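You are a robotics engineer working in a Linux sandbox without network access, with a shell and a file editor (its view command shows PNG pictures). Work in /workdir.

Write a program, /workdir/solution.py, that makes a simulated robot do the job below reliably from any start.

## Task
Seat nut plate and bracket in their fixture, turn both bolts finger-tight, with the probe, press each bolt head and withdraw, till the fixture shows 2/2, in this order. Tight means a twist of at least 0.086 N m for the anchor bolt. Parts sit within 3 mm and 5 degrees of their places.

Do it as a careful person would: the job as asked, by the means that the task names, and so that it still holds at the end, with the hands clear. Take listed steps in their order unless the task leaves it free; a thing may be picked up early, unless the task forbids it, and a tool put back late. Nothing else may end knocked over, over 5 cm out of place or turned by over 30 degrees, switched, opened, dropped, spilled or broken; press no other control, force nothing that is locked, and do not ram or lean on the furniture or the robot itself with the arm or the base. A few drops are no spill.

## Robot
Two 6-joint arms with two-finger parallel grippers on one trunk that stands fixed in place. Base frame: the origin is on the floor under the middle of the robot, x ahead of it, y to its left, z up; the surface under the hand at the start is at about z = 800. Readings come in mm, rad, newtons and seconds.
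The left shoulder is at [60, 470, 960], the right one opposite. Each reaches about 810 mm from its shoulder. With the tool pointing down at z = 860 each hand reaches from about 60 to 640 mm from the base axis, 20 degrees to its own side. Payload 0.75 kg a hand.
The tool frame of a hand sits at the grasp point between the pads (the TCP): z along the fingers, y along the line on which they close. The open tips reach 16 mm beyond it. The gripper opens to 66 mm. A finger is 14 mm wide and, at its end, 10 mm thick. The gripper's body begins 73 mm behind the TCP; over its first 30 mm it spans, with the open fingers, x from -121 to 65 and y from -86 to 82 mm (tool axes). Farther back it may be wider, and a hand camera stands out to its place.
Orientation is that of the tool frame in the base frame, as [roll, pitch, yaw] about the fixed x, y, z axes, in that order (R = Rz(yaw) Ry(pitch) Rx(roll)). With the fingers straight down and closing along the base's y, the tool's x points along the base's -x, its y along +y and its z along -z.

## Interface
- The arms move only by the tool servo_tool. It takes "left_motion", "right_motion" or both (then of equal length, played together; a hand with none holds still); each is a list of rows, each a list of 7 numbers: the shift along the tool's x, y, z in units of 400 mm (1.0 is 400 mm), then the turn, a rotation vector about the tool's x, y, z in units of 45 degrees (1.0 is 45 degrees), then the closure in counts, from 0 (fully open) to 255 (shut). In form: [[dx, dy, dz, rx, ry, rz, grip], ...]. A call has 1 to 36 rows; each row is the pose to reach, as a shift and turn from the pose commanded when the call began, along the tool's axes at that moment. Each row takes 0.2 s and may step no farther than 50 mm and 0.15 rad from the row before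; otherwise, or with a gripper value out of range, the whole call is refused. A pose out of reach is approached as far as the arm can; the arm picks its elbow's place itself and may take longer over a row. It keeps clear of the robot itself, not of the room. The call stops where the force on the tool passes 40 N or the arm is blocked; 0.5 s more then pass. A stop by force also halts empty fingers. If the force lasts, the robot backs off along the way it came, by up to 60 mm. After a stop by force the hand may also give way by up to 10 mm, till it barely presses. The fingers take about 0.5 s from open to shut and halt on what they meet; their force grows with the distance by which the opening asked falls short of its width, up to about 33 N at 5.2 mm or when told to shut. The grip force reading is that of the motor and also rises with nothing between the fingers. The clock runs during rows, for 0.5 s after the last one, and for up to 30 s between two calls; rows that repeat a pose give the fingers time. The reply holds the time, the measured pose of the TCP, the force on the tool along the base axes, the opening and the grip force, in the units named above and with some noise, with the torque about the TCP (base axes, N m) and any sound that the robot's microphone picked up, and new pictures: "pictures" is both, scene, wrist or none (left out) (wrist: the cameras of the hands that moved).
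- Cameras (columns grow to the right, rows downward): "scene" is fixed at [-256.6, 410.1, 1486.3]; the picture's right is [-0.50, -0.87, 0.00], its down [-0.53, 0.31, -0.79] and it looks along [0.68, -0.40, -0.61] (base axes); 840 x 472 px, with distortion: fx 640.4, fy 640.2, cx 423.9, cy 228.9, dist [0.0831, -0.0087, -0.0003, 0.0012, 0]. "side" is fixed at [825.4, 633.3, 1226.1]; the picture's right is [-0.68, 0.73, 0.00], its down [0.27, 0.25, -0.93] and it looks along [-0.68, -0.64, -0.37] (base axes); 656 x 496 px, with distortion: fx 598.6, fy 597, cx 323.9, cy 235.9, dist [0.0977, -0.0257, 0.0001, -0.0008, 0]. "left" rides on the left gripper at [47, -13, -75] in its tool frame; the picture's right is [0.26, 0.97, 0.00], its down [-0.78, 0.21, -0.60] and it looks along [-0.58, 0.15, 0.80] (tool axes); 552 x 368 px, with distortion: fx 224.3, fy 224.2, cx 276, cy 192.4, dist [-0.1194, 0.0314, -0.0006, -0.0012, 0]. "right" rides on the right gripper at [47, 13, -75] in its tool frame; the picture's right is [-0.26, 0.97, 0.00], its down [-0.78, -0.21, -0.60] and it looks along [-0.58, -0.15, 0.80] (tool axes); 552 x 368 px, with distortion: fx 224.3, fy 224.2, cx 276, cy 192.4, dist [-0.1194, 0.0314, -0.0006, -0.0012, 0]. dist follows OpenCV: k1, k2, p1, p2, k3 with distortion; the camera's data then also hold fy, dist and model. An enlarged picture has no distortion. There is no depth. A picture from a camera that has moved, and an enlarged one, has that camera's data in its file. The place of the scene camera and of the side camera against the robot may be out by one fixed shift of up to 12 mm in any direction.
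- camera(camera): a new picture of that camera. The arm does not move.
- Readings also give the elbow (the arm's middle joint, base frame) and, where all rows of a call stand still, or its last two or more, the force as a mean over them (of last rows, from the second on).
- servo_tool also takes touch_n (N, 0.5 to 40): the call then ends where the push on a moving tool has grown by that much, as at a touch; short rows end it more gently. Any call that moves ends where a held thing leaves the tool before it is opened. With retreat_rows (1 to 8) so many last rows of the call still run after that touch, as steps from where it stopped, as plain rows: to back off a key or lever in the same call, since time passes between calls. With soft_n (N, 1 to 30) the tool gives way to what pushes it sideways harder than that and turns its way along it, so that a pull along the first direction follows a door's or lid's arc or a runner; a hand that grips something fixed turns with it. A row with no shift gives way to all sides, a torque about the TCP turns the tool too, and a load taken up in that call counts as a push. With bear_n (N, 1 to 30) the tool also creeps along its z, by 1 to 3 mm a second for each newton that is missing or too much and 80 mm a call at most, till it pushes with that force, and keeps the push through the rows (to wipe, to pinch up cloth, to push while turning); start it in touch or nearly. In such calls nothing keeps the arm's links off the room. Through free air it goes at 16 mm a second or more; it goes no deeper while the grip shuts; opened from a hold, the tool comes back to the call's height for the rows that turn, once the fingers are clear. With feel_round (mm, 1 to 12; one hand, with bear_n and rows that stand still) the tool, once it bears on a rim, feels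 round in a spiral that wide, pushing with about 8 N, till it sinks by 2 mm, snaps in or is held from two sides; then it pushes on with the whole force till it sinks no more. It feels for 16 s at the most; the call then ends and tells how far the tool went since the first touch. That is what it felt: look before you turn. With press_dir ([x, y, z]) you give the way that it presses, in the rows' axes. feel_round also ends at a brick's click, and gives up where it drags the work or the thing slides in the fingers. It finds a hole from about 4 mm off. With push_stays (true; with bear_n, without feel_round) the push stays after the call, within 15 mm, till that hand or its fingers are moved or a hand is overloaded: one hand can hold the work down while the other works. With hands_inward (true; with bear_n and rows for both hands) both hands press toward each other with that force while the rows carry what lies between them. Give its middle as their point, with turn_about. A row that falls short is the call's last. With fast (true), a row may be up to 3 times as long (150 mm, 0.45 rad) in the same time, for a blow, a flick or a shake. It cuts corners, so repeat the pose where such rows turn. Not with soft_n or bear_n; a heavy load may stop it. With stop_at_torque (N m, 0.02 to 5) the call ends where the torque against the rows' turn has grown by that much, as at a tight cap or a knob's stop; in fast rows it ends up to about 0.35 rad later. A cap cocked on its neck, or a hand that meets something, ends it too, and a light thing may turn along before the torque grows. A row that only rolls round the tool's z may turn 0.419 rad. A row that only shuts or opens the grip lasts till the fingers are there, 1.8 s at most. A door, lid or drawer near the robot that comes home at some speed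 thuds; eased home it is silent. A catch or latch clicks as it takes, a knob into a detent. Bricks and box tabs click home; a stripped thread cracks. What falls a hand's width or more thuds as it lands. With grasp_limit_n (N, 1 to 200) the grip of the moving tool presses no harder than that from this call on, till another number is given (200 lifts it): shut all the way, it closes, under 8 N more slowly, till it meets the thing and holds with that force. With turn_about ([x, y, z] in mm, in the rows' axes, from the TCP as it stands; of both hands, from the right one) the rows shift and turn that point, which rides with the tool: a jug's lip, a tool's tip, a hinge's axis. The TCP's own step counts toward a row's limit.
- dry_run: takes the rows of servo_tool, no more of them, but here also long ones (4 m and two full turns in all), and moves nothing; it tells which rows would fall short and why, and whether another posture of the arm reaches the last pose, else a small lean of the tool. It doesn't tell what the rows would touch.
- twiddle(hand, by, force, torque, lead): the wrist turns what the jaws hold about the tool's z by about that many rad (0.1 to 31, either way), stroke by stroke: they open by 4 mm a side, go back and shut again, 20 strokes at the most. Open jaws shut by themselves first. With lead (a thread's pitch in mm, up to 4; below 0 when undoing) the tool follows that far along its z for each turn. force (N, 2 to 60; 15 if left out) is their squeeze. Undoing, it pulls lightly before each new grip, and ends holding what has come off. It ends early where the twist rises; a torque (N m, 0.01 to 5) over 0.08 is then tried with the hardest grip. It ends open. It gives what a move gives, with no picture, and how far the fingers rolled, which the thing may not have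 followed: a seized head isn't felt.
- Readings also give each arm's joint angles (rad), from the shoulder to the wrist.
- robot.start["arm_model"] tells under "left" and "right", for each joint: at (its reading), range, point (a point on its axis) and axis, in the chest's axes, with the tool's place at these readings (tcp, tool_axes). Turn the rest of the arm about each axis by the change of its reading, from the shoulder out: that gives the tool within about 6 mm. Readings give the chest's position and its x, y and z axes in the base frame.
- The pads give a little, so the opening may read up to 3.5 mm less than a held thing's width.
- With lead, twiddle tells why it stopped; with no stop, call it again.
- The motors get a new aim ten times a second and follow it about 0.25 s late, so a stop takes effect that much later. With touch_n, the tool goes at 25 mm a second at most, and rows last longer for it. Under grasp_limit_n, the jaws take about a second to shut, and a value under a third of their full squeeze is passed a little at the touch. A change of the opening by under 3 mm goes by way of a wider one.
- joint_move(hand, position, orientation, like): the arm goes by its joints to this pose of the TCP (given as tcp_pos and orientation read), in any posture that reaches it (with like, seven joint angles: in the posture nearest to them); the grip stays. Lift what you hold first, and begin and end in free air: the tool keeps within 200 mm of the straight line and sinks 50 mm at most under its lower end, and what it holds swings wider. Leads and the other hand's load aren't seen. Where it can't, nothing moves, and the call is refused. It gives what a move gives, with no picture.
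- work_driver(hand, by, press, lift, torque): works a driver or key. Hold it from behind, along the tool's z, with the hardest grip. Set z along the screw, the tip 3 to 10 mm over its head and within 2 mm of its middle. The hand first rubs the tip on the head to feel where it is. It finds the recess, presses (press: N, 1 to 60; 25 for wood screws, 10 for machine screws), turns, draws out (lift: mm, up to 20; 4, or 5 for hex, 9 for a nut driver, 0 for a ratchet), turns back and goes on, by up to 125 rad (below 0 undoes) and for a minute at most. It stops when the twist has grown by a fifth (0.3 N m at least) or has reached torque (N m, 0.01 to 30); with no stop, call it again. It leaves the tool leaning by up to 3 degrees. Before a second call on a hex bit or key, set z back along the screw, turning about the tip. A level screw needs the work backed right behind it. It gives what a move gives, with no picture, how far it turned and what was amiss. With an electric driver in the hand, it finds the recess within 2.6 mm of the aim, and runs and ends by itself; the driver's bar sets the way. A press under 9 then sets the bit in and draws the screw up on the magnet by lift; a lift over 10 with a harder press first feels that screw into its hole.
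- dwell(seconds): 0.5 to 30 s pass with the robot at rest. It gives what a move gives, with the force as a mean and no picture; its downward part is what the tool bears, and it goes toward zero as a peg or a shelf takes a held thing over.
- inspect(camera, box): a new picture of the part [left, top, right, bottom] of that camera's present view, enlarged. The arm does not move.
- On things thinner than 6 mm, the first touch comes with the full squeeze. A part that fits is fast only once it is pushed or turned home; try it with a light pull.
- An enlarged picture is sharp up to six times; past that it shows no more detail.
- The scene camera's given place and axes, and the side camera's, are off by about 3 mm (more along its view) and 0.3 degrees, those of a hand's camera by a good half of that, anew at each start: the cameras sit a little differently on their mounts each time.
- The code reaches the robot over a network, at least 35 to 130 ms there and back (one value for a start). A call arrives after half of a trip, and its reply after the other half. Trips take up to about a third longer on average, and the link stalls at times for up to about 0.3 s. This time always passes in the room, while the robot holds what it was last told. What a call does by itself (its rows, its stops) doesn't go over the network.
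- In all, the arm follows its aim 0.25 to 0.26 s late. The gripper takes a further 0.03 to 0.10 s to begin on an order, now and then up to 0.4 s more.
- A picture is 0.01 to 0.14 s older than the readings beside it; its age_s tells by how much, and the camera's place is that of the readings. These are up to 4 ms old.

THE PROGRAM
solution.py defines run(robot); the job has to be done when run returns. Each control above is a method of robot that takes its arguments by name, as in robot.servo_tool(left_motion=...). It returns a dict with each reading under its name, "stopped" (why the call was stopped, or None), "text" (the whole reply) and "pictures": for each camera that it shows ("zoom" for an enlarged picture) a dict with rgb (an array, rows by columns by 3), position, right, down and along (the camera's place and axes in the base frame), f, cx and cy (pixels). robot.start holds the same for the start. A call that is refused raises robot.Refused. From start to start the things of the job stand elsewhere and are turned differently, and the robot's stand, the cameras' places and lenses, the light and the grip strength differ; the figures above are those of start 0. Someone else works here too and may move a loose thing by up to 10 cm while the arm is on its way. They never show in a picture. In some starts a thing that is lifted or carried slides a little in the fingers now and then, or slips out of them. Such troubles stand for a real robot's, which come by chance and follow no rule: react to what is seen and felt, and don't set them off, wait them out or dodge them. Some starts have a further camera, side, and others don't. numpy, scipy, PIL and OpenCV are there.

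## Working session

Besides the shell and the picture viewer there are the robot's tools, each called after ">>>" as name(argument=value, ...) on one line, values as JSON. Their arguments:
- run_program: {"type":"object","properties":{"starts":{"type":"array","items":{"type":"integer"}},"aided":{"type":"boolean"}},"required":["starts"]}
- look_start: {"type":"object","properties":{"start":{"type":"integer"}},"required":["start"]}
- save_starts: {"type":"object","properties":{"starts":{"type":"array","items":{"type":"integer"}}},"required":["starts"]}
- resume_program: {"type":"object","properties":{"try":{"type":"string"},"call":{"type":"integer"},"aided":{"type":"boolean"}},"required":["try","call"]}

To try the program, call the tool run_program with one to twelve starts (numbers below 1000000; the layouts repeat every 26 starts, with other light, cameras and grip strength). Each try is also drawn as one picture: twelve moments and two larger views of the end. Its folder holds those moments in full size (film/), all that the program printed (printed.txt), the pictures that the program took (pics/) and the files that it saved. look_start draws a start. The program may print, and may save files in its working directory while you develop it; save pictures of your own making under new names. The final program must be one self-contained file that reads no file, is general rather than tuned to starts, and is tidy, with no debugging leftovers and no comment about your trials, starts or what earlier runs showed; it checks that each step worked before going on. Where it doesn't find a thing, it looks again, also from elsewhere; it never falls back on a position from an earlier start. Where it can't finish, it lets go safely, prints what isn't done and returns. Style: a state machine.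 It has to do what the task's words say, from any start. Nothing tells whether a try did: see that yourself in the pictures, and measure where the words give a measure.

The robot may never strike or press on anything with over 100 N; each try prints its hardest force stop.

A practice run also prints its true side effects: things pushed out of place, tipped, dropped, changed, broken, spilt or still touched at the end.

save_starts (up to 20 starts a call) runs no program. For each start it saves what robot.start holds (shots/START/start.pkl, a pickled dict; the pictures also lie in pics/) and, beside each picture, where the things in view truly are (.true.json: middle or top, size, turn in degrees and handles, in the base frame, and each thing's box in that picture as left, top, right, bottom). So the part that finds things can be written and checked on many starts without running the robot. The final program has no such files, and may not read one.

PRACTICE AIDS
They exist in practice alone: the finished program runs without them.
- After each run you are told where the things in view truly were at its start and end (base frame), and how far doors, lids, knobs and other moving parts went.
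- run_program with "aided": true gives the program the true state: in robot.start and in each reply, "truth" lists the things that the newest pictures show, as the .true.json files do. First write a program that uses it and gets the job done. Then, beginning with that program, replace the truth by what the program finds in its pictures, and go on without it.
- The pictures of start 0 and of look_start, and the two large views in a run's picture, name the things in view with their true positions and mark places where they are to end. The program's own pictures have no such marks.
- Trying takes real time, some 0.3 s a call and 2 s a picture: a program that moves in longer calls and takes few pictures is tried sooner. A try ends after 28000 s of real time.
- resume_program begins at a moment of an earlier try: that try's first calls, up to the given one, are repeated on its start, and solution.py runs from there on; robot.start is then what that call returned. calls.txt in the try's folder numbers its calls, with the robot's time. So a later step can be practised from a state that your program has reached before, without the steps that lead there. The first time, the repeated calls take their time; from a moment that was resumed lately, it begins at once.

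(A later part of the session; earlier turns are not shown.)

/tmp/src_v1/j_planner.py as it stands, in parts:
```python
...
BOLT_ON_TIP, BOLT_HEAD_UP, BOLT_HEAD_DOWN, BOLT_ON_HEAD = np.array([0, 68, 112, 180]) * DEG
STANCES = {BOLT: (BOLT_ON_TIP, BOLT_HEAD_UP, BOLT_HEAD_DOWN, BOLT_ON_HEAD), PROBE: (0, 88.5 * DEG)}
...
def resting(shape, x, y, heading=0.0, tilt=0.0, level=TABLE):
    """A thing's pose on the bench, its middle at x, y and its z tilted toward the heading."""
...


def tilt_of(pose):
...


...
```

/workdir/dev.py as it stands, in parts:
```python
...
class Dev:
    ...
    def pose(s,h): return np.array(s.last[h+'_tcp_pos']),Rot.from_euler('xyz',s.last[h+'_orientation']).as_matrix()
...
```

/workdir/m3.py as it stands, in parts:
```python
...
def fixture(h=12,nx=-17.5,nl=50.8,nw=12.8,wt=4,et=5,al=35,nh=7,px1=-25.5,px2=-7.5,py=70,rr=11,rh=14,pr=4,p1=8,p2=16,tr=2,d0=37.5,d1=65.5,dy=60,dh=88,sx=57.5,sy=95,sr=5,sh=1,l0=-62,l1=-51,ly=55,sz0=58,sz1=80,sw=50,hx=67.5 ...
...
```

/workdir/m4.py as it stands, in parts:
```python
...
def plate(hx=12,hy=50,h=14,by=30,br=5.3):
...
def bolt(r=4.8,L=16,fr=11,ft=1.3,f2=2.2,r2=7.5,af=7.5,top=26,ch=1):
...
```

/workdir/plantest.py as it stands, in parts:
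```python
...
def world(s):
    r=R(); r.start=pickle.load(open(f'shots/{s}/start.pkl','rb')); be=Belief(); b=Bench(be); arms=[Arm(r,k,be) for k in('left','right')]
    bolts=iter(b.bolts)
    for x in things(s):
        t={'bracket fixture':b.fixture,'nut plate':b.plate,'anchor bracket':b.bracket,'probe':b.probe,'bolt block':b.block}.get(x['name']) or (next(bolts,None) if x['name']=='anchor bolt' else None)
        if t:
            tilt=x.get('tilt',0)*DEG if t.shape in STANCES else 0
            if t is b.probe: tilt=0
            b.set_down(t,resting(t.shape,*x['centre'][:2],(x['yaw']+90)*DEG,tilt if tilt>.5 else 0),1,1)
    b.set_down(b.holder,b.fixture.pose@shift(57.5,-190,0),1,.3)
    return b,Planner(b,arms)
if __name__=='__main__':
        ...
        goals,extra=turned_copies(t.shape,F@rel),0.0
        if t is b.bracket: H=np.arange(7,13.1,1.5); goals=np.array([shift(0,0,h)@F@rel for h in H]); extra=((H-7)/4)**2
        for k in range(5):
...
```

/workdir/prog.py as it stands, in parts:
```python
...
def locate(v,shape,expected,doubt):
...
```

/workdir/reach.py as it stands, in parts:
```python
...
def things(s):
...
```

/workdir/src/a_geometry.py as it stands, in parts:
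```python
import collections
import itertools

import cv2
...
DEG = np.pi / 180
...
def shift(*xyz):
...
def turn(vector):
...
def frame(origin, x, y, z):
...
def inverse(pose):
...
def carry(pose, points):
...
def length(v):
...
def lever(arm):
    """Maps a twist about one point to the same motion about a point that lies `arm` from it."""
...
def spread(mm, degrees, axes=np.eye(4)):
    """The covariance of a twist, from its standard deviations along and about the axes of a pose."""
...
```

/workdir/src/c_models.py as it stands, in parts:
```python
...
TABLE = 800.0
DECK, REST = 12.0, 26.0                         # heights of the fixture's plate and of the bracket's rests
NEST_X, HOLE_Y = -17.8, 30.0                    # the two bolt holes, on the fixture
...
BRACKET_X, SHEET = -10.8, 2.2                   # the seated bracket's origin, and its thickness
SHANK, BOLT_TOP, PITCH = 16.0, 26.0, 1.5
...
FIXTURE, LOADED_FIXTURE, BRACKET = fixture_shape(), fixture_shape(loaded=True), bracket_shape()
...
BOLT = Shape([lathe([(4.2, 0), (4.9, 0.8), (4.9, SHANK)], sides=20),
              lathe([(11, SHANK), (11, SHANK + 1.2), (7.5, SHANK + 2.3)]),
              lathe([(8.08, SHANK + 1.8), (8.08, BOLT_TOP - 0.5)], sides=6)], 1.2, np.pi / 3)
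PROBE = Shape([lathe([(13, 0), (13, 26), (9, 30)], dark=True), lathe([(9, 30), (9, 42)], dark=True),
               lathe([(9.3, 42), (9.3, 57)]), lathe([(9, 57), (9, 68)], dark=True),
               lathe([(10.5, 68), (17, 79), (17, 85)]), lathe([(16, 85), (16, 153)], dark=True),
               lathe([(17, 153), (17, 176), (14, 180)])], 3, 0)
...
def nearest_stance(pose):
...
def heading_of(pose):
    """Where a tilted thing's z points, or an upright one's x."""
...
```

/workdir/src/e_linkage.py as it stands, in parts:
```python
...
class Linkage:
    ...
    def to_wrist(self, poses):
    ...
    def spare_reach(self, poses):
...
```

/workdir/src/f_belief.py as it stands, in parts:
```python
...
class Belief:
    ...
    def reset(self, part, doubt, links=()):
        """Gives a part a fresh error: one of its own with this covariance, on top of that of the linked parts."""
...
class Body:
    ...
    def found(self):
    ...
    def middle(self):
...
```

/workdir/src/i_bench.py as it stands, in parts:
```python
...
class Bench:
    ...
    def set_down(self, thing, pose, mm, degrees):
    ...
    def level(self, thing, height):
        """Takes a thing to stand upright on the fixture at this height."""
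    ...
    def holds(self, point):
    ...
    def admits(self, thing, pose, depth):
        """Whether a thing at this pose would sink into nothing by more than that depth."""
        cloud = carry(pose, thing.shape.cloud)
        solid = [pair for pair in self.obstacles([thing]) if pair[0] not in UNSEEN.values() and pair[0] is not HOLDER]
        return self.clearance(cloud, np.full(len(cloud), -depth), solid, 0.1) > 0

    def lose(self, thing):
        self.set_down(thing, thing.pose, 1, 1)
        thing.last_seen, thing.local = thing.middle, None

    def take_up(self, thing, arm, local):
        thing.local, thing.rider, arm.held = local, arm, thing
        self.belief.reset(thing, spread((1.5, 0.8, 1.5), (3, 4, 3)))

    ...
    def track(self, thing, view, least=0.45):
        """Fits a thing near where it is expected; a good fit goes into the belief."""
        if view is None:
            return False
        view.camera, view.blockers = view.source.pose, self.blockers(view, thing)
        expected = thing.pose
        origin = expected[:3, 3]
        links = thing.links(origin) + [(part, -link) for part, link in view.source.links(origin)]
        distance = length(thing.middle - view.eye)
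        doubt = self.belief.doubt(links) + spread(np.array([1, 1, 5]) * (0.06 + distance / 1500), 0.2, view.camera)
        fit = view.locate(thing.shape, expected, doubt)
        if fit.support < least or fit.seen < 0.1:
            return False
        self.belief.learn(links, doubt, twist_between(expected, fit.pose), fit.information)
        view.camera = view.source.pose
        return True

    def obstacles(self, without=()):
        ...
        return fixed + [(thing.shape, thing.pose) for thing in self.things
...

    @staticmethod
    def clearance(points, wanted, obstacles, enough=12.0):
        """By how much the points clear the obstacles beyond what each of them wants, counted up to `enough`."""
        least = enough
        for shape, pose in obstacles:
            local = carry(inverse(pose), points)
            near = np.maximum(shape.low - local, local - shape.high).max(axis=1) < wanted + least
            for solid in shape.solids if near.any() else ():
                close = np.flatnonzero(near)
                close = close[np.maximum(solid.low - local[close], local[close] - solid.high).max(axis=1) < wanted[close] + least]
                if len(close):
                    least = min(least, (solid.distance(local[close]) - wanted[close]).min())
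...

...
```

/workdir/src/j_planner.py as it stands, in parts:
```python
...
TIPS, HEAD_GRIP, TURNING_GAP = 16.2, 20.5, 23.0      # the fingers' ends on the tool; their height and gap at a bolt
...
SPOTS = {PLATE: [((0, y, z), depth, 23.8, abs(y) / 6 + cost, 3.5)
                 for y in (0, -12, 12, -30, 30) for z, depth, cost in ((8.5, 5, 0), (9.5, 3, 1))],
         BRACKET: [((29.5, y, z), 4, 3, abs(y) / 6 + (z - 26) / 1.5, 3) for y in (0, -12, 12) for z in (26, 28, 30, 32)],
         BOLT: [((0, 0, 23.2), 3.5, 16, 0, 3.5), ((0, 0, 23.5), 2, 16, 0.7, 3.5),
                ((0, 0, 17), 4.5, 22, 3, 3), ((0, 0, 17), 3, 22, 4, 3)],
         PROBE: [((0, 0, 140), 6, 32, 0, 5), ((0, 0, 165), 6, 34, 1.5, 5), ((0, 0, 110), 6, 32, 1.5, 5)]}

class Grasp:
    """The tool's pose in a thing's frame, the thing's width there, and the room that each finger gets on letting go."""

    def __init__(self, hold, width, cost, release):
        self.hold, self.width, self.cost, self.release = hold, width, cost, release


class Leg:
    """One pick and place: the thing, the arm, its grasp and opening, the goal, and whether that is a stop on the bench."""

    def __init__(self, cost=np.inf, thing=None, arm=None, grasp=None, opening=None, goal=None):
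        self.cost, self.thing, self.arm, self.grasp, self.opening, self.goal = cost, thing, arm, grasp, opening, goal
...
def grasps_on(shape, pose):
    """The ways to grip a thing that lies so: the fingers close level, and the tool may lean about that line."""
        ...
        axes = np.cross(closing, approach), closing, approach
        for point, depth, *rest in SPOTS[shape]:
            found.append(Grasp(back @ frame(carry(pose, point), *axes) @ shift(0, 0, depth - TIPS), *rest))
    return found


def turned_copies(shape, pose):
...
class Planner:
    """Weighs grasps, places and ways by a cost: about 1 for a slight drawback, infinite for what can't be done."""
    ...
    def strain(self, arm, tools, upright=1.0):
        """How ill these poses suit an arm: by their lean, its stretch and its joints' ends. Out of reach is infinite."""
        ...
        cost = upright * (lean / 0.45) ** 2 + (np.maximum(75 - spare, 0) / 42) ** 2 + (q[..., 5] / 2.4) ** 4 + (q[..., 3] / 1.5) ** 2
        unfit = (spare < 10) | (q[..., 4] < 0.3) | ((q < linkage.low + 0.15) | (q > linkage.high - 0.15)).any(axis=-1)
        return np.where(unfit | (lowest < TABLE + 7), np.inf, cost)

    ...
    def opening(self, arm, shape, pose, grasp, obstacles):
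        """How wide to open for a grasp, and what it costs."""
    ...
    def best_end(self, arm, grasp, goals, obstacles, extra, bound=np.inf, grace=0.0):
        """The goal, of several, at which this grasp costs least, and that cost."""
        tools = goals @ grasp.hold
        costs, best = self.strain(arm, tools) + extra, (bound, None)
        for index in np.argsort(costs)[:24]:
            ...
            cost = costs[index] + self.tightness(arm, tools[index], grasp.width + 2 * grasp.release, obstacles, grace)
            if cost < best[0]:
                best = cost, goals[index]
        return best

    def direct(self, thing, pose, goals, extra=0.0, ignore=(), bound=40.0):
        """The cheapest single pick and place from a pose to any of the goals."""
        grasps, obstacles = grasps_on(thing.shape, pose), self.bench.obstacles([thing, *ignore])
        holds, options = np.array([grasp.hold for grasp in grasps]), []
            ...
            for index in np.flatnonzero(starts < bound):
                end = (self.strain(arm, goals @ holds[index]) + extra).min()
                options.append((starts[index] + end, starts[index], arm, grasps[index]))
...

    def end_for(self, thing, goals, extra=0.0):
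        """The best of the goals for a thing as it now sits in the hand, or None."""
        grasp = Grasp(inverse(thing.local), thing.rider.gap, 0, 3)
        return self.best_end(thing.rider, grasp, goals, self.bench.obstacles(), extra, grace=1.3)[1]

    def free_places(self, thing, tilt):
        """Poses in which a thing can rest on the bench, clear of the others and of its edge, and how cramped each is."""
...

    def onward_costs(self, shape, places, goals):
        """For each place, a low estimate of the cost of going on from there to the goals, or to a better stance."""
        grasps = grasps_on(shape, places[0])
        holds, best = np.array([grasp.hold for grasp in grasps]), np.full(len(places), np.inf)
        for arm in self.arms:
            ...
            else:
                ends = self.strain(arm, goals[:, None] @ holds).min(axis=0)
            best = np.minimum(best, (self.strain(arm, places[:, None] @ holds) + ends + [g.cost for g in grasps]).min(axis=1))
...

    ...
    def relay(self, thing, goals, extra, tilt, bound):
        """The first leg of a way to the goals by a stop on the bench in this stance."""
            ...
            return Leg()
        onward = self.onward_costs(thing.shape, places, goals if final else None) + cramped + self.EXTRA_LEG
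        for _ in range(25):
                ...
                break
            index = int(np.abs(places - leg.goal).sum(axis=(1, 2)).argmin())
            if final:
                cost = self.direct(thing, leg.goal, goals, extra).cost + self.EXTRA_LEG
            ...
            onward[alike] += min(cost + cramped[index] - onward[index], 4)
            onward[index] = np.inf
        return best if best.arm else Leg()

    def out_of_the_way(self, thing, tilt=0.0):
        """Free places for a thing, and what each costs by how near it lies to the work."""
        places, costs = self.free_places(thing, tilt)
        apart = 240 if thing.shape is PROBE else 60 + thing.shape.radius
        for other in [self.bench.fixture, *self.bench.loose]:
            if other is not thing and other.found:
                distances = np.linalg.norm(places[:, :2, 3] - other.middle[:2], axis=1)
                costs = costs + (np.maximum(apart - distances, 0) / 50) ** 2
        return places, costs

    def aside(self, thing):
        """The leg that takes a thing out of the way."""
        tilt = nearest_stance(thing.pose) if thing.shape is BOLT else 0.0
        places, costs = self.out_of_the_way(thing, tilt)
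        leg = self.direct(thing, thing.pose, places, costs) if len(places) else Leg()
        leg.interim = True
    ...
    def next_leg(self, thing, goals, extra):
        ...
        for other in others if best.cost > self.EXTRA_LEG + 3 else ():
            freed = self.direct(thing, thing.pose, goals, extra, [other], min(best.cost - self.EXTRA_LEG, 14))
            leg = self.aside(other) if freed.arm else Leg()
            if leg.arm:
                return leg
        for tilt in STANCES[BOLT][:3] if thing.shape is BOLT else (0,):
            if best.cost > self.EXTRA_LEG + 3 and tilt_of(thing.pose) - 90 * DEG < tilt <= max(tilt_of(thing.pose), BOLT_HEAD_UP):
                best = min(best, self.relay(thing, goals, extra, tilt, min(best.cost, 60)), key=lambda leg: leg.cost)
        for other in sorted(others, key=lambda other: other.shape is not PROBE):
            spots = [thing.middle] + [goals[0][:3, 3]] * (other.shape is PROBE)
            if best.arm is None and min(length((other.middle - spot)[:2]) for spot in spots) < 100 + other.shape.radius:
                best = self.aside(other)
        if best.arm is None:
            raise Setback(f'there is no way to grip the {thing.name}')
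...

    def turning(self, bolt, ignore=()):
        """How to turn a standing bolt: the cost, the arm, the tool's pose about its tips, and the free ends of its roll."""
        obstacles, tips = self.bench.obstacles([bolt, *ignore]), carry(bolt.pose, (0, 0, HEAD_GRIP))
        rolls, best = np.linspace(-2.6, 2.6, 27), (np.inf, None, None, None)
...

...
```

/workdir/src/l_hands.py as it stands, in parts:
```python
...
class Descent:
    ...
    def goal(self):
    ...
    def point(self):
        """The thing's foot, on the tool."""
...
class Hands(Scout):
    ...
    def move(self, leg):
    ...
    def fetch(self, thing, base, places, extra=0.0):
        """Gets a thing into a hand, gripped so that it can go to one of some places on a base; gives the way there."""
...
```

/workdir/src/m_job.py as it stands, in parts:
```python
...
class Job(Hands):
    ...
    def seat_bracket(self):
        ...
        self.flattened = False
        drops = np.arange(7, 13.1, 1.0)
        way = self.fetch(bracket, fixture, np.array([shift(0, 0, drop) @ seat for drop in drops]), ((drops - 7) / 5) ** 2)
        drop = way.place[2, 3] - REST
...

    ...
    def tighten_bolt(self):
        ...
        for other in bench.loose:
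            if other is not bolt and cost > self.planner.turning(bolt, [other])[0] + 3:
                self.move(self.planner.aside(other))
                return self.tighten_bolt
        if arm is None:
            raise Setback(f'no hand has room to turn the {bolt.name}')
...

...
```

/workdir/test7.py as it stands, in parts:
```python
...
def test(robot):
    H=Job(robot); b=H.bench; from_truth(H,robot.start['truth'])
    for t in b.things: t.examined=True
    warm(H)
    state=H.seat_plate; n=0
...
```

```bash
cd /workdir && cat > ed.py <<'E'
def edit(p,*pairs):
    p='src/'+p if not p.startswith(('src/','prog','test','plan')) else p
    s=open(p).read()
    for a,b in pairs:
        assert s.count(a)==1,(p,s.count(a),a)
        s=s.replace(a,b)
    open(p,'w').write(s)
E
python - <<'E'
from ed import edit
edit('j_planner.py',
("""         PROBE: [((0, 0, 140), 6, 32, 0, 5), ((0, 0, 165), 6, 34, 1.5, 5), ((0, 0, 110), 6, 32, 1.5, 5)]}""",
 """         PROBE: [((0, 0, z), 6, 34, cost, 5) for z, cost in ((140, 0), (165, 1.5), (110, 1.5))]}"""),
('''    """The tool's pose in a thing's frame, the thing's width there, and the room that each finger gets on letting go."""

    def __init__(self, hold, width, cost, release):
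        self.hold, self.width, self.cost, self.release = hold, width, cost, release
''','''    """The tool's pose in a thing's frame, the thing's width there, and the room that each finger gets on letting go.

    A round thing is laid down with a `spin` about its z that keeps the fingers level.
    """

    def __init__(self, shape, hold, width, cost, release):
        self.hold, self.width, self.cost, self.release = hold, width, cost, release
        x, y, _ = np.cross(hold[:3, 1], Z) * np.copysign(1, np.cross(hold[:3, 1], Z) @ hold[:3, 2])
        self.spin = turn(-Z * np.arctan2(y, x) * (shape in STANCES))
'''),
("found.append(Grasp(back @","found.append(Grasp(shape, back @"),
("Grasp(inverse(thing.local), thing.rider.gap, 0, 3)","Grasp(thing.shape, inverse(thing.local), thing.rider.gap, 0, 3)"),
("""        tools = goals @ grasp.hold
        costs, best""","""        goals = goals @ grasp.spin
        tools = goals @ grasp.hold
        costs, best"""),
("end = (self.strain(arm, goals @ holds[index]) + extra).min()","end = (self.strain(arm, goals @ (grasps[index].spin @ holds[index])) + extra).min()"),
("""        holds, best = np.array([grasp.hold for grasp in grasps]), np.full(len(places), np.inf)""",
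 """        holds, best = np.array([grasp.hold for grasp in grasps]), np.full(len(places), np.inf)"""),
("""            index = int(np.abs(places - leg.goal).sum(axis=(1, 2)).argmin())
""","""            apart = np.abs(places - leg.goal)[:, :, 2 * (thing.shape in STANCES):].sum(axis=(1, 2))
            index = int(apart.argmin())
"""),
("            onward[index] = np.inf\n","            onward[apart < 1e-3] = np.inf\n"),
("""        unfit = (spare < 10) | (q[..., 4] < 0.3) | ((q < linkage.low + 0.15) | (q > linkage.high - 0.15)).any(axis=-1)
        return np.where(unfit | (lowest < TABLE + 7), np.inf, cost)""",
"""        cost += (np.maximum(0.65 - q[..., 4], 0) / 0.17) ** 2
        unfit = (spare < 10) | (q[..., 4] < 0.3) | ((q < linkage.low + 0.15) | (q > linkage.high - 0.15)).any(axis=-1)
        wrist = linkage.to_wrist(tools)
        cramped = (wrist[..., 0] < 30) | (np.hypot(wrist[..., 0], wrist[..., 1]) < 120)
        return np.where(unfit | cramped | (lowest < TABLE + 7), np.inf, cost)"""),
)
edit('plantest.py',("    return b,Planner(b,arms)","    for t in b.things: t.examined=True\n    return b,Planner(b,arms)"),
("            if t is b.probe: tilt=0\n","            if t is b.probe: tilt=0\n            if 'yaw' not in x: x['yaw']=0\n"),
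("b.set_down(t,resting(t.shape,*x['centre'][:2],(x['yaw']+90)*DEG,tilt if tilt>.5 else 0),1,1)","b.set_down(t,resting(t.shape,*x['centre'][:2],(x['yaw']+90)*DEG,tilt if tilt>.5 else 0)@turn(Z*s*1.3*(t.shape in STANCES)),1,1)"))
E
nproc; (for s in 13 17 0 15; do timeout 550 python plantest.py $s & done; wait)
```

```text
2Traceback (most recent call last):
  File "/workdir/plantest.py", line 22, in <module>
    b,P=world(s); F=b.fixture.pose; out=[]; t0=time.time()
        ~~~~~^^^
  File "/workdir/plantest.py", line 16, in world
    b.set_down(t,resting(t.shape,*x['centre'][:2],(x['yaw']+90)*DEG,tilt if tilt>.5 else 0)@turn(Z*s*1.3*(t.shape in STANCES)),1,1)
    ~~~~~~~~~~^^^^^^^^^^^^^^^^^^^^^^^^^^^^^^^^^^^^^^^^^^^^^^^^^^^^^^^^^^^^^^^^^^^^^^^^^^^^^^^^^^^^^^^^^^^^^^^^^^^^^^^^^^^^^^^^^^^^^
  File "<string>", line 943, in set_down
  File "<string>", line 639, in links
TypeError: 'NoneType' object is not subscriptable
Traceback (most recent call last):
  File "/workdir/plantest.py", line 22, in <module>
    b,P=world(s); F=b.fixture.pose; out=[]; t0=time.time()
        ~~~~~^^^
  File "/workdir/plantest.py", line 16, in world
    b.set_down(t,resting(t.shape,*x['centre'][:2],(x['yaw']+90)*DEG,tilt if tilt>.5 else 0)@turn(Z*s*1.3*(t.shape in STANCES)),1,1)
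    ~~~~~~~~~~^^^^^^^^^^^^^^^^^^^^^^^^^^^^^^^^^^^^^^^^^^^^^^^^^^^^^^^^^^^^^^^^^^^^^^^^^^^^^^^^^^^^^^^^^^^^^^^^^^^^^^^^^^^^^^^^^^^^^
  File "<string>", line 943, in set_down
  File "<string>", line 639, in links
TypeError: 'NoneType' object is not subscriptable
Traceback (most recent call last):
  File "/workdir/plantest.py", line 22, in <module>
    b,P=world(s); F=b.fixture.pose; out=[]; t0=time.time()
        ~~~~~^^^
  File "/workdir/plantest.py", line 16, in world
    b.set_down(t,resting(t.shape,*x['centre'][:2],(x['yaw']+90)*DEG,tilt if tilt>.5 else 0)@turn(Z*s*1.3*(t.shape in STANCES)),1,1)
    ~~~~~~~~~~^^^^^^^^^^^^^^^^^^^^^^^^^^^^^^^^^^^^^^^^^^^^^^^^^^^^^^^^^^^^^^^^^^^^^^^^^^^^^^^^^^^^^^^^^^^^^^^^^^^^^^^^^^^^^^^^^^^^^
  File "<string>", line 943, in set_down
  File "<string>", line 639, in links
TypeError: 'NoneType' object is not subscriptable
Traceback (most recent call last):
  File "/workdir/plantest.py", line 22, in <module>
    b,P=world(s); F=b.fixture.pose; out=[]; t0=time.time()
        ~~~~~^^^
  File "/workdir/plantest.py", line 16, in world
    b.set_down(t,resting(t.shape,*x['centre'][:2],(x['yaw']+90)*DEG,tilt if tilt>.5 else 0)@turn(Z*s*1.3*(t.shape in STANCES)),1,1)
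    ~~~~~~~~~~^^^^^^^^^^^^^^^^^^^^^^^^^^^^^^^^^^^^^^^^^^^^^^^^^^^^^^^^^^^^^^^^^^^^^^^^^^^^^^^^^^^^^^^^^^^^^^^^^^^^^^^^^^^^^^^^^^^^^
  File "<string>", line 943, in set_down
  File "<string>", line 639, in links
TypeError: 'NoneType' object is not subscriptable
```

```bash
cd /workdir && sed -i "s/    for x in things(s):/    for x in sorted(things(s),key=lambda x:x['name']!='bracket fixture'):/" plantest.py && python - <<'E'
from ed import edit
edit('plantest.py',("            if t is b.probe: tilt=0\n","            if t is b.probe and tilt>.3: tilt=0; x['centre']=[569,-320,0]\n"))
E
(for s in "13 0" "17 15"; do timeout 550 python plantest.py $s & done; wait)
```

```text
13 85s N: l5(8/8 w23) | B: l12(24/24 w3)h12 g32 | b: l23(32/36 w22)>112@-22,260 l15(16/28 w22)>68@-39,329 l5(40/28 w16) T7l 5 5.2 | b: r2(16/16 w16) T4r 3 5.2 | P: r2(24/24 w34)
17 90s N: l9(24/24 w23) | B: NONEh-26 g10 | b: l3(24/24 w16) T6r 3 5.2 | b: r0(8/8 w16) T2r 0 5.2 | P: r1(16/16 w34)
15 13s N: l7(16/16 w23)>0@-70,180 r0(0/0 w23) | B: r6(0/0 w3)h12 g26 | b: r0(0/0 w16) T2r 0 5.2 | b: [probe]r2(0/0 w34)>0@2,-260 r0(0/0 w16) T2r 0 5.2 | P: r0(0/0 w34)
0 30s N: l0(0/0 w23) | B: [probe]l0(8/8 w34)>0@-34,380 l8(0/0 w3)h12 g26 | b: l17(16/28 w22)>68@-28,230 l6(40/28 w16) T2l 0 5.2 | b: l3(24/24 w16) T2l 0 5.2 | P: l0(0/0 w34)
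```

```bash
cd /workdir && cat > pt4.py <<'E'
from plantest import *
b,P=world(17); F=b.fixture.pose; t=b.bracket
b.plate.local=F@shift(NEST_X,0,DECK); b.loose.remove(b.plate)
H=np.arange(7,13.1,1.); goals=np.array([shift(0,0,h)@F@shift(BRACKET_X,0,REST) for h in H]); extra=((H-7)/5)**2
print(t.pose[:3,3],heading_of(t.pose)/DEG)
gs=grasps_on(BRACKET,t.pose); ob=b.obstacles([t])
for arm in P.arms:
    st=np.array([P.strain(arm,t.pose@g.hold) for g in gs]); print(arm.side,'start',np.sort(st)[:5].round(1),np.isfinite(st).sum())
    op=[P.opening(arm,BRACKET,t.pose,g,ob)[0]+s if s<40 else np.inf for g,s in zip(gs,st)]; print(' open',np.sort(op)[:5])
    en=[P.strain(arm,goals@g.hold).min() for g in gs]; print(' end',np.sort(en)[:5].round(1),np.isfinite(en).sum())
    en2=[P.best_end(arm,g,goals,ob,extra)[0] for g in gs]; print(' end2',np.sort(en2)[:5].round(1))
    for k in np.argsort(en)[:8]: print('   ',(goals[0]@gs[k].hold)[:3,2]*100,en[k],en2[k],arm.linkage.spare_reach(goals[0]@gs[k].hold))
pl,cr=P.free_places(t,0); print(len(pl)); on=P.onward_costs(BRACKET,pl,goals)+cr; print(np.sort(on)[:10])
for k in np.argsort(on)[:10]: print(pl[k][:3,3],heading_of(pl[k])/DEG,on[k],P.direct(t,t.pose,pl[k][None]).cost,P.direct(t,pl[k],goals,extra).cost)
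E
timeout 500 python pt4.py
```

```text
[537. 215. 800.] 10.0
left start [0. 0. 0. 0. 0.] 193
 open [0. 0. 0. 0. 0.]
 end [4. 4. 4. 4. 4.] 92
 end2 [inf inf inf inf inf]
    [ -0. -64. -77.] 3.583815039336479 inf 37.37330621975957
    [ -0. -64. -77.] 3.59625213572098 inf 37.154078930311925
    [ -0. -64. -77.] 3.6091276110814423 inf 36.92790523544568
    [ -0. -64. -77.] 3.622448260593178 inf 36.69479341635099
    [ -0. -53. -85.] 3.6855528614594495 inf 18.96543665261845
    [ -0. -53. -85.] 3.7089815729093316 inf 18.693891063246383
    [ -0. -53. -85.] 3.733006262424729 inf 18.41566168800523
    [ -0. -53. -85.] 3.7576341564328746 inf 18.13075801931302
right start [inf inf inf inf inf] 0
 open [inf inf inf inf inf]
 end [1. 1. 1. 1. 1.] 188
 end2 [2. 3. 3. 3. 3.]
    [  0.  28. -96.] 0.7024218012196579 inf 58.577277964552536
    [  0.  28. -96.] 0.713724615003964 4.573606215578741 58.198470560370424
    [  0.  28. -96.] 0.7254502109395581 3.51160410135692 57.812626173138824
    [  0.  28. -96.] 0.7376091108825372 2.6607769432177006 57.419759655323105
    [  0.  28. -96.] 0.9132309338456455 inf 51.0512518513176
    [  0.  28. -96.] 0.9282877325455425 4.7997187077351136 50.67757961078212
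    [  0.  28. -96.] 0.9438154807770891 3.7416608634045043 50.296958631041434
    [  0.  28. -96.] 0.9598243050958587 2.8928233283620797 49.909403184317625
229
[7. 7. 7. 7. 7. 7. 7. 7. 7. 7.]
[424. 280. 800.] -150.00000000000003 6.914033567263473 1.3125662069744661 inf
[424. 320. 800.] -150.00000000000003 6.922588916900228 1.3144287550835534 inf
[460. 320. 800.] -150.00000000000003 6.930261328639781 1.3153694210998377 inf
[424. 360. 800.] -150.00000000000003 6.933605425206064 1.3172183442086929 inf
[460. 360. 800.] -150.00000000000003 6.941154425196855 1.3183200425165262 inf
[388. 200. 800.] 180.0 6.958097013504392 1.3231701448913502 inf
[388. 240. 800.] 180.0 6.968082404937408 1.3275091359044633 inf
[424. 200. 800.] 180.0 6.971285279204881 1.326607730717388 inf
[424. 240. 800.] 180.0 6.981142053030864 1.3316272837112115 inf
[388. 280. 800.] 180.0 6.981520477581007 1.3335798857102183 inf
```

```bash
cd /workdir && python - <<'E'
from ed import edit
edit('j_planner.py',
("""            if cost < best[0]:
                best = cost, goals[index]
        return best
""","""            if cost < best[0]:
                best = cost, goals[index]
        return best if best[1] is not None else (np.inf, None)
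"""),
('''    def onward_costs(self, shape, places, goals):
        """For each place, a low estimate of the cost of going on from there to the goals, or to a better stance."""
        grasps = grasps_on(shape, places[0])
''','''    def onward_costs(self, thing, places, goals, extra):
        """For each place, a low estimate of the cost of going on from there to the goals, or to a better stance."""
        grasps, obstacles = grasps_on(thing.shape, places[0]), self.bench.obstacles([thing])
'''),
("ends = self.strain(arm, goals[:, None] @ holds).min(axis=0)","ends = np.array([self.best_end(arm, grasp, goals, obstacles, extra, 15)[0] for grasp in grasps])"),
("self.onward_costs(thing.shape, places, goals if final else None)","self.onward_costs(thing, places, goals if final else None, extra)"),
)
edit('plantest.py',("H=np.arange(7,13.1,1.5)","H=np.arange(7,13.1,1.)"),("extra=((H-7)/4)**2","extra=((H-7)/5)**2"))
E
(for s in "13 0 1 2 3 4 5 6 7 8 9 10 11" "17 12 14 15 16 18 19 20 21 22 23 24 25"; do timeout 570 python plantest.py $s > /tmp/pl_${s:0:2}.txt 2>&1 & done; wait; cat /tmp/pl_13.txt /tmp/pl_17.txt)
```

```text
13 65s N: l5(8/8 w23) | B: l11(24/24 w3)h13 g32 | b: l23(32/36 w22)>112@-22,260 l15(16/28 w22)>68@-39,329 l5(40/28 w16) T7l 5 5.2 | b: r2(16/16 w16) T4r 3 5.2 | P: r2(24/24 w34)
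0 43s N: l0(0/0 w23) | B: [probe]l0(8/8 w34)>0@-34,380 l7(0/0 w3)h13 g26 | b: l17(16/28 w22)>68@-28,230 l6(40/28 w16) T2l 0 5.2 | b: l3(24/24 w16) T2l 0 5.2 | P: l0(0/0 w34)
1 30s N: l2(8/8 w23) | B: l8(16/16 w3)h13 g28 | b: l0(8/8 w16) T3l 2 5.2 | b: r3(8/8 w16) T2r 0 5.2 | P: r1(16/16 w34)
2 10s N: l1(8/8 w23) | B: l7(16/16 w3)h13 g28 | b: r4(24/24 w16) T3l 2 5.2 | b: r1(8/8 w16) T2r 0 5.2 | P: r1(16/16 w34)
3 8s N: l3(0/0 w23) | B: l4(0/0 w3)h13 g26 | b: l1(8/8 w16) T2l 0 5.2 | b: r1(8/8 w16) T2l 0 5.2 | P: l0(8/8 w34)
4 6s N: l0(0/0 w23) | B: l4(0/0 w3)h13 g26 | b: l0(0/0 w16) T2l 0 5.2 | b: l1(8/8 w16) T2l 0 5.2 | P: l3(24/24 w34)
5 27s N: l6(16/16 w23) | B: [probe]l0(0/0 w34)>0@-34,420 l4(0/0 w3)h13 g26 | b: r2(16/16 w16) T2l 0 5.2 | b: r0(8/8 w16) T2l 0 5.2 | P: l0(8/8 w34)
6 9s N: l1(8/8 w23) | B: l7(8/8 w3)h13 g26 | b: l0(8/8 w16) T2l 0 5.2 | b: r2(16/16 w16) T9l 5 5.2 | P: r4(32/32 w34)
7 11s N: l2(8/8 w23) | B: l8(16/16 w3)h13 g28 | b: r1(8/8 w16) T2r 0 5.2 | b: r3(24/24 w16) T4r 0 3.0 | P: r1(16/16 w34)
8 156s N: l5(0/0 w23) | B: l4(0/0 w3)h13 g26 | b: r10(32/32 w22) T2l 0 5.2 | b: l2(16/16 w16) T2l 0 5.2 | P: l5(32/32 w34)
9 9s N: l1(0/0 w23) | B: l3(0/0 w3)h13 g26 | b: l2(16/16 w16) T2l 0 5.2 | b: l0(0/0 w16) T2l 0 5.2 | P: r4(24/24 w34)
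10 10s N: l0(0/0 w23) | B: l4(0/0 w3)h13 g26 | b: l0(0/0 w16) T2l 0 5.2 | b: l0(8/8 w16) T2l 0 5.2 | P: l2(16/16 w34)
11 10s N: r1(0/0 w23) | B: l5(8/8 w3)h13 g26 | b: r1(8/8 w16) T3l 0 3.6 | b: r0(0/0 w16) T2r 0 5.2 | P: l1(16/16 w34)
17 29s N: l9(24/24 w23) | B: NONEh-26 g10 | b: l3(24/24 w16) T6r 3 5.2 | b: r0(8/8 w16) T2r 0 5.2 | P: r1(16/16 w34)
12 8s N: l1(8/8 w23) | B: l6(8/8 w3)h13 g26 | b: r0(8/8 w16) T2l 0 5.2 | b: r3(24/24 w16) T2r 0 5.2 | P: r1(16/16 w34)
14 7s N: l0(0/0 w23) | B: l4(0/0 w3)h13 g26 | b: l0(0/0 w16) T2l 0 5.2 | b: r8(24/24 w16) T5l 0 2.6 | P: l1(16/16 w34)
15 25s N: l7(16/16 w23)>0@-70,180 r0(0/0 w23) | B: r5(0/0 w3)h13 g26 | b: r0(0/0 w16) T2r 0 5.2 | b: [probe]r2(0/0 w34)>0@2,-260 r0(0/0 w16) T2r 0 5.2 | P: r0(0/0 w34)
16 45s N: r3(8/8 w23) | B: l11(16/16 w3)>0@-70,220 r5(0/0 w3)h13 g26 | b: r0(0/0 w16) T7r 0 1.8 | b: r3(16/16 w16) Tinf | P: r0(0/0 w34)
18 6s N: l0(0/0 w23) | B: l4(0/0 w3)h13 g26 | b: l0(0/0 w16) T2l 0 5.2 | b: r0(8/8 w16) T4r 2 3.6 | P: r2(24/24 w34)
19 45s N: r5(8/8 w23) | B: l12(0/0 w3)>0@2,220 r6(8/8 w3)h13 g26 | b: r0(0/0 w16) T4r 0 3.2 | b: r1(8/8 w16) T2r 0 5.2 | P: r0(0/0 w34)
20 31s N: r2(8/8 w23) | B: r12(24/24 w3)h13 g32 | b: r0(0/0 w16) T2r 0 5.2 | b: r0(0/0 w16) T4r 0 2.8 | P: r0(8/8 w34)
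21 6s N: l0(0/0 w23) | B: l3(0/0 w3)h13 g26 | b: r4(24/24 w16) T2l 0 5.2 | b: l0(0/0 w16) T2l 0 5.2 | P: r4(24/24 w34)
22 8s N: l2(0/0 w23) | B: l3(0/0 w3)h13 g26 | b: l0(8/8 w16) T2l 0 5.2 | b: r3(24/24 w16) T5l 5 5.2 | P: l2(16/16 w34)
23 14s N: l0(0/0 w23) | B: l4(0/0 w3)h13 g26 | b: l0(0/0 w16) T2l 0 5.2 | b: [probe]r4(0/0 w34)>0@2,-260 r2(16/16 w16) T2l 0 5.2 | P: r4(24/24 w34)
24 8s N: l1(8/8 w23) | B: l7(8/8 w3)h13 g26 | b: r5(24/24 w16) T2l 0 5.2 | b: r2(16/16 w16) T9l 5 5.2 | P: l2(24/24 w34)
25 155s N: l1(8/8 w23) | B: l3(0/0 w3)h13 g26 | b: r10(32/32 w22) T2l 0 5.2 | b: l0(0/0 w16) T2l 0 5.2 | P: r6(40/40 w34)
```

```bash
cd /workdir && sed -i 's/P.onward_costs(BRACKET,pl,goals)/P.onward_costs(t,pl,goals,extra)/; s/\[:10\]: print/[:24]: print/' pt4.py && timeout 500 python pt4.py | tail -28; python - <<'E'
from reach import things
for s in (17,16):
    print(s,[(x['name'][-7:],x['centre'][:2],x.get('yaw')) for x in things(s)])
E
```

```text
    [  0.  28. -96.] 0.9438154807770891 3.7416608634045043 50.296958631041434
    [  0.  28. -96.] 0.9598243050958587 2.8928233283620797 49.909403184317625
229
[inf inf inf inf inf inf inf inf inf inf]
[388. 160. 800.] 0.0 inf 0.837389745758702 inf
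[388. 160. 800.] 180.0 inf 1.3200331308182334 inf
[388. 200. 800.] 0.0 inf 0.8499527989977643 inf
[388. 200. 800.] 180.0 inf 1.3231701448913502 inf
[388. 240. 800.] 0.0 inf 0.8668960834606301 inf
[388. 240. 800.] 180.0 inf 1.3275091359044633 inf
[388. 280. 800.] 0.0 inf 0.8895225465432253 inf
[388. 280. 800.] 180.0 inf 1.3335798857102183 inf
[388. 320. 800.] 0.0 inf 0.9192812197736606 inf
[388. 320. 800.] 180.0 inf 1.3421641896377245 inf
[388. 360. 800.] 0.0 inf 0.957603805397127 inf
[388. 360. 800.] 180.0 inf 1.3543954275385226 inf
[424. 160. 800.] 0.0 inf 0.8416096477232304 inf
[424. 160. 800.] 29.999999999999996 inf 0.8049209182201779 inf
[424. 160. 800.] 150.0 inf 1.2094361617152525 inf
[424. 160. 800.] 180.0 inf 1.322905030744799 inf
[424. 160. 800.] -150.00000000000003 inf 1.3100266557247862 inf
[424. 160. 800.] -30.00000000000003 inf 0.9735530610580254 inf
[424. 200. 800.] 0.0 inf 0.8546624415758323 inf
[424. 200. 800.] 29.999999999999996 inf 0.8073115332826063 inf
[424. 200. 800.] 150.0 inf 1.1677989159353162 inf
[424. 200. 800.] 180.0 inf 1.326607730717388 inf
[424. 200. 800.] -150.00000000000003 inf 1.3105399707102978 inf
[424. 200. 800.] -30.00000000000003 inf 1.0093563670648351 inf
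17 [('ent pin', [645.0, 250.0], -70.0), ('ent pin', [645.0, 285.0], -90.0), ('or bolt', [422.0, 52.0], 50.0), ('or bolt', [446.0, -197.0], 21.0), ('bracket', [537.0, 215.0], -80.0), ('t block', [405.0, -250.0], -90.0), ('fixture', [458.0, -60.0], -90.0), ('ge bolt', [645.0, 365.0], -44.0), ('t clamp', [705.0, 181.0], None), ('t plate', [412.0, 238.0], 52.0), ('probe', [517.0, -156.0], 92.0), (' drawer', [490.0, -100.0], None), ('t clamp', [705.0, -301.0], None), ('hop rag', [473.0, -492.0], None)]
16 [('ent pin', [595.0, 100.0], -70.0), ('ent pin', [595.0, 135.0], -90.0), ('or bolt', [526.0, -250.0], -132.0), ('or bolt', [535.0, -395.0], -67.0), ('bracket', [478.0, 80.0], -68.0), ('t block', [355.0, -400.0], -90.0), ('fixture', [407.0, -210.0], -90.0), ('ge bolt', [595.0, 215.0], -44.0), ('t clamp', [655.0, 30.0], None), ('t plate', [353.0, -47.0], -178.0), ('probe', [311.0, -243.0], -2.0)]
```

```bash
cd /workdir && python - <<'E'
from ed import edit
edit('a_geometry.py',("import collections\n","import collections\nimport contextlib\n"))
edit('i_bench.py',
('''        """Whether a thing at this pose would sink into nothing by more than that depth."""
        cloud = carry(pose, thing.shape.cloud)
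''','''        """Whether a thing at this pose would sink into nothing by more than that depth; a bolt's shank may."""
        cloud = thing.shape.cloud
        cloud = carry(pose, cloud[cloud[:, 2] >= SHANK] if thing.shape is BOLT else cloud)
'''),
('''    def lose(self, thing):''','''    @staticmethod
    @contextlib.contextmanager
    def without(thing):
        """For planning: as if a thing were not there."""
        before, thing.local, thing.examined = (thing.local, thing.examined), None, True
        try:
            yield
        finally:
            thing.local, thing.examined = before

    def lose(self, thing):'''),
("""        self.belief.reset(thing, spread((1.5, 0.8, 1.5), (3, 4, 3)))""",
 """        self.belief.reset(thing, spread((1.0, 0.8, 1.0), (1, 1, 5)) if thing.shape is BOLT else spread((1.5, 0.8, 1.5), (3, 4, 3)))"""),
("""        fit = view.locate(thing.shape, expected, doubt)
        if fit.support < least""","""        if thing.shape is BOLT:     # the top of its head shows well, its flange and so its tilt don't
            about_top = lever(-BOLT_TOP * expected[:3, 2])
            doubt += about_top @ spread(0, (5, 5, 0), expected) @ about_top.T
        fit = view.locate(thing.shape, expected, doubt)
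        if fit.support < least"""),
)
edit('j_planner.py',
("""                ((0, 0, 17), 4.5, 22, 3, 3), ((0, 0, 17), 3, 22, 4, 3)],""",
 """                ((0, 0, 5), 4.5, 9.8, 2, 4), ((0, 0, 17), 4.5, 22, 7, 3)],"""),
("def direct(self, thing, pose, goals, extra=0.0, ignore=(), bound=40.0):","def direct(self, thing, pose, goals, extra=0.0, bound=40.0):"),
("grasps_on(thing.shape, pose), self.bench.obstacles([thing, *ignore])","grasps_on(thing.shape, pose), self.bench.obstacles([thing])"),
("grace=1.3)[1]","grace=1.5)[1]"),
('''    def out_of_the_way(self, thing, tilt=0.0):
        """Free places for a thing, and what each costs by how near it lies to the work."""
        places, costs = self.free_places(thing, tilt)
        apart = 240 if thing.shape is PROBE else 60 + thing.shape.radius
        for other in [self.bench.fixture, *self.bench.loose]:
            if other is not thing and other.found:
                distances = np.linalg.norm(places[:, :2, 3] - other.middle[:2], axis=1)
                costs = costs + (np.maximum(apart - distances, 0) / 50) ** 2
        return places, costs

    def aside(self, thing):
        """The leg that takes a thing out of the way."""
        tilt = nearest_stance(thing.pose) if thing.shape is BOLT else 0.0
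        places, costs = self.out_of_the_way(thing, tilt)
''','''    def best_relay(self, thing, goals, extra, best):
        """A leg to a stop on the bench, in any stance that leads on, if that beats the best leg so far."""
        tilt = tilt_of(thing.pose)
        for stance in STANCES[BOLT][:3] if thing.shape is BOLT else (0,):
            if best.cost > self.EXTRA_LEG + 3 and tilt - 90 * DEG < stance <= max(tilt + 10 * DEG, BOLT_HEAD_UP * (tilt > 20 * DEG)):
                best = min(best, self.relay(thing, goals, extra, stance, min(best.cost, 60)), key=lambda leg: leg.cost)
        return best

    def out_of_the_way(self, thing, tilt=0.0, needed=()):
        """Free places for a thing, and what each costs by how near it lies to the work and to spots that are needed."""
        places, costs = self.free_places(thing, tilt)
        apart = 240 if thing.shape is PROBE else 60 + thing.shape.radius
        others = [other.middle for other in [self.bench.fixture, *self.bench.loose] if other is not thing and other.found]
        for spot, distance, unit_length in [(spot, apart, 50) for spot in others] + [(spot, max(apart, 150), 20) for spot in needed]:
            costs = costs + (np.maximum(distance - np.linalg.norm(places[:, :2, 3] - spot[:2], axis=1), 0) / unit_length) ** 2
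        return places, costs

    def aside(self, thing, *needed):
        """The leg that takes a thing out of the way."""
        tilt = nearest_stance(thing.pose) if thing.shape is BOLT else 0.0
        places, costs = self.out_of_the_way(thing, tilt, needed)
'''),
("""            freed = self.direct(thing, thing.pose, goals, extra, [other], min(best.cost - self.EXTRA_LEG, 14))
            leg = self.aside(other) if freed.arm else Leg()
            if leg.arm:
                return leg
        for tilt in STANCES[BOLT][:3] if thing.shape is BOLT else (0,):
            if best.cost > self.EXTRA_LEG + 3 and tilt_of(thing.pose) - 90 * DEG < tilt <= max(tilt_of(thing.pose), BOLT_HEAD_UP):
                best = min(best, self.relay(thing, goals, extra, tilt, min(best.cost, 60)), key=lambda leg: leg.cost)
        for other in sorted(others, key=lambda other: other.shape is not PROBE):
            spots = [thing.middle] + [goals[0][:3, 3]] * (other.shape is PROBE)
            if best.arm is None and min(length((other.middle - spot)[:2]) for spot in spots) < 100 + other.shape.radius:
                best = self.aside(other)
""","""            with self.bench.without(other):
                freed = self.direct(thing, thing.pose, goals, extra, min(best.cost - self.EXTRA_LEG, 14))
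            leg = self.aside(other, thing.middle) if freed.arm else Leg()
            if leg.arm:
                return leg
        best = self.best_relay(thing, goals, extra, best)
        for other in others:
            if best.arm is None:
                with self.bench.without(other):
                    freed = self.best_relay(thing, goals, extra, self.direct(thing, thing.pose, goals, extra))
                best = self.aside(other, thing.middle, freed.goal[:3, 3]) if freed.arm else best
        for other in sorted(others, key=lambda other: other.shape is not PROBE):
            spots = [thing.middle] + [goals[0][:3, 3]] * (other.shape is PROBE)
            if best.arm is None and min(length((other.middle - spot)[:2]) for spot in spots) < 100 + other.shape.radius:
                best = self.aside(other, *spots)
"""),
("def turning(self, bolt, ignore=()):","def turning(self, bolt):"),
("self.bench.obstacles([bolt, *ignore])","self.bench.obstacles([bolt])"),
)
edit('m_job.py',
("""            if other is not bolt and cost > self.planner.turning(bolt, [other])[0] + 3:
                self.move(self.planner.aside(other))
                return self.tighten_bolt
""","""            if other is not bolt and cost > 5:
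                with bench.without(other):
                    in_the_way = self.planner.turning(bolt)[0] + 3 < cost
                leg = self.planner.aside(other, bolt.middle) if in_the_way else Leg()
                if leg.arm:
                    self.move(leg)
                    return self.tighten_bolt
"""),
("        drops = np.arange(7, 13.1, 1.0)\n        way = self.fetch(bracket, fixture, np.array([shift(0, 0, drop) @ seat for drop in drops]), ((drops - 7) / 5) ** 2)",
 "        drops = np.arange(7, 15.1, 1.0)\n        costs = ((drops - 7) / 5) ** 2 + 2 * np.maximum(drops - 13, 0)\n        way = self.fetch(bracket, fixture, np.array([shift(0, 0, drop) @ seat for drop in drops]), costs)"),
)
edit('plantest.py',("H=np.arange(7,13.1,1.)","H=np.arange(7,15.1,1.)"),("extra=((H-7)/5)**2","extra=((H-7)/5)**2+2*np.maximum(H-13,0)"))
E
(for s in "13 0 8 20 1" "17 25 16 19"; do timeout 570 python plantest.py $s > /tmp/pl_${s:0:2}.txt 2>&1 & done; wait; cat /tmp/pl_13.txt /tmp/pl_17.txt)
```

```text
13 91s N: l5(8/8 w23) | B: l11(24/24 w3)h13 g32 | b: l25(32/36 w9)>112@7,329 l19(16/28 w22)>68@-39,329 l5(40/28 w16) T7l 5 5.2 | b: r2(16/16 w16) T4r 3 5.2 | P: r2(24/24 w34)
0 76s N: l0(0/0 w23) | B: [probe]l0(8/8 w34)>0@-34,380 l7(0/0 w3)h13 g26 | b: l21(16/28 w22)>68@-28,230 l6(40/28 w16) T2l 0 5.2 | b: l3(24/24 w16) T2l 0 5.2 | P: l0(0/0 w34)
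8 89s N: l5(0/0 w23) | B: l4(0/0 w3)h13 g26 | b: r14(32/32 w22) T2l 0 5.2 | b: l2(16/16 w16) T2l 0 5.2 | P: l5(32/32 w34)
20 25s N: r2(8/8 w23) | B: r12(24/24 w3)h13 g32 | b: r0(0/0 w16) T2r 0 5.2 | b: r0(0/0 w16) T4r 0 2.8 | P: r0(8/8 w34)
1 32s N: l2(8/8 w23) | B: l8(16/16 w3)h13 g28 | b: l0(8/8 w16) T3l 2 5.2 | b: r3(8/8 w16) T2r 0 5.2 | P: r1(16/16 w34)
17 32s N: l9(24/24 w23) | B: l18(32/32 w3)h14 g32 | b: l3(24/24 w16) T6r 3 5.2 | b: r0(8/8 w16) T2r 0 5.2 | P: r1(16/16 w34)
25 83s N: l1(8/8 w23) | B: l3(0/0 w3)h13 g26 | b: r11(0/0 w16)>0@2,-260 l4(24/24 w16) T2l 0 5.2 | b: l0(0/0 w16) T2l 0 5.2 | P: r6(40/40 w34)
16 46s N: r3(8/8 w23) | B: l11(16/16 w3)>0@-70,220 r5(0/0 w3)h13 g26 | b: r0(0/0 w16) T7r 0 1.8 | b: r3(16/16 w16) Tinf | P: r0(0/0 w34)
19 44s N: r5(8/8 w23) | B: l12(0/0 w3)>0@2,220 r6(8/8 w3)h13 g26 | b: r0(0/0 w16) T4r 0 3.2 | b: r1(8/8 w16) T2r 0 5.2 | P: r0(0/0 w34)
```

```bash
cd /workdir && python - <<'E'
from reach import things
for s in (8,25,13):
    print(s,[(x['name'][-7:],x['centre'][:2],x.get('yaw')) for x in things(s) if x['name'] in ('anchor bolt','bracket fixture','probe','bolt block','nut plate','anchor bracket')])
E
python - <<'E'
from ed import edit
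edit('j_planner.py',
("""        for point, depth, *rest in SPOTS[shape]:
            found.append(Grasp(shape, back @ frame(carry(pose, point), *axes) @ shift(0, 0, depth - TIPS), *rest))
""","""        for point, depth, *rest in SPOTS[shape]:
            at_head = shape is BOLT and point[2] > HEAD_GRIP
            off_flange = np.clip(7 * axes[0] @ axis, -3.5, 3.5) * at_head
            found.append(Grasp(shape, back @ frame(carry(pose, point), *axes) @ shift(off_flange, 0, depth - TIPS), *rest))
"""))
E
(for s in "13 0 2" "8 25 6"; do timeout 570 python plantest.py $s > /tmp/pl_${s:0:1}.txt 2>&1 & done; wait; cat /tmp/pl_1.txt /tmp/pl_8.txt)
```

```text
8 [('or bolt', [311.0, -172.0], 66.0), ('or bolt', [347.0, -28.0], 18.0), ('bracket', [439.0, 385.0], -122.0), ('t block', [305.0, -50.0], -90.0), ('fixture', [358.0, 140.0], -90.0), ('t plate', [464.0, 53.0], -68.0), ('probe', [365.0, -121.0], 139.0)]
25 [('or bolt', [387.0, -144.0], 130.0), ('or bolt', [482.0, 184.0], 62.0), ('bracket', [310.0, 493.0], -75.0), ('t block', [305.0, -50.0], -90.0), ('fixture', [358.0, 140.0], -90.0), ('t plate', [378.0, 289.0], 177.0), ('probe', [461.0, 133.0], -81.0)]
13 [('or bolt', [440.0, 140.0], 109.0), ('or bolt', [531.0, -104.0], -48.0), ('bracket', [518.0, 231.0], -94.0), ('t block', [405.0, -200.0], -90.0), ('fixture', [457.0, -10.0], -90.0), ('t plate', [415.0, 304.0], 72.0), ('probe', [488.0, -281.0], 40.0)]
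13 43s N: l5(8/8 w23) | B: l11(24/24 w3)h13 g32 | b: l18(32/36 w9)>112@7,329 l12(16/28 w16)>68@-39,329 l5(40/28 w16) T7l 5 5.2 | b: r2(16/16 w16) T4r 3 5.2 | P: r2(24/24 w34)
0 28s N: l0(0/0 w23) | B: [probe]l0(8/8 w34)>0@-34,380 l7(0/0 w3)h13 g26 | b: l14(16/28 w16)>68@43,270 l5(24/44 w16) T2l 0 5.2 | b: l4(24/24 w16) T2l 0 5.2 | P: l0(0/0 w34)
2 7s N: l1(8/8 w23) | B: l7(16/16 w3)h13 g28 | b: r4(24/24 w16) T3l 2 5.2 | b: r1(8/8 w16) T2r 0 5.2 | P: r1(16/16 w34)
8 8s N: l5(0/0 w23) | B: l4(0/0 w3)h13 g26 | b: r8(40/40 w16) T2l 0 5.2 | b: l3(8/8 w16) T2l 0 5.2 | P: l5(32/32 w34)
25 5s N: l1(8/8 w23) | B: l3(0/0 w3)h13 g26 | b: l7(40/40 w16) T2l 0 5.2 | b: l0(0/0 w16) T2l 0 5.2 | P: r6(40/40 w34)
6 6s N: l1(8/8 w23) | B: l7(8/8 w3)h13 g26 | b: l0(8/8 w16) T2l 0 5.2 | b: r2(16/16 w16) T9l 5 5.2 | P: r4(32/32 w34)
```

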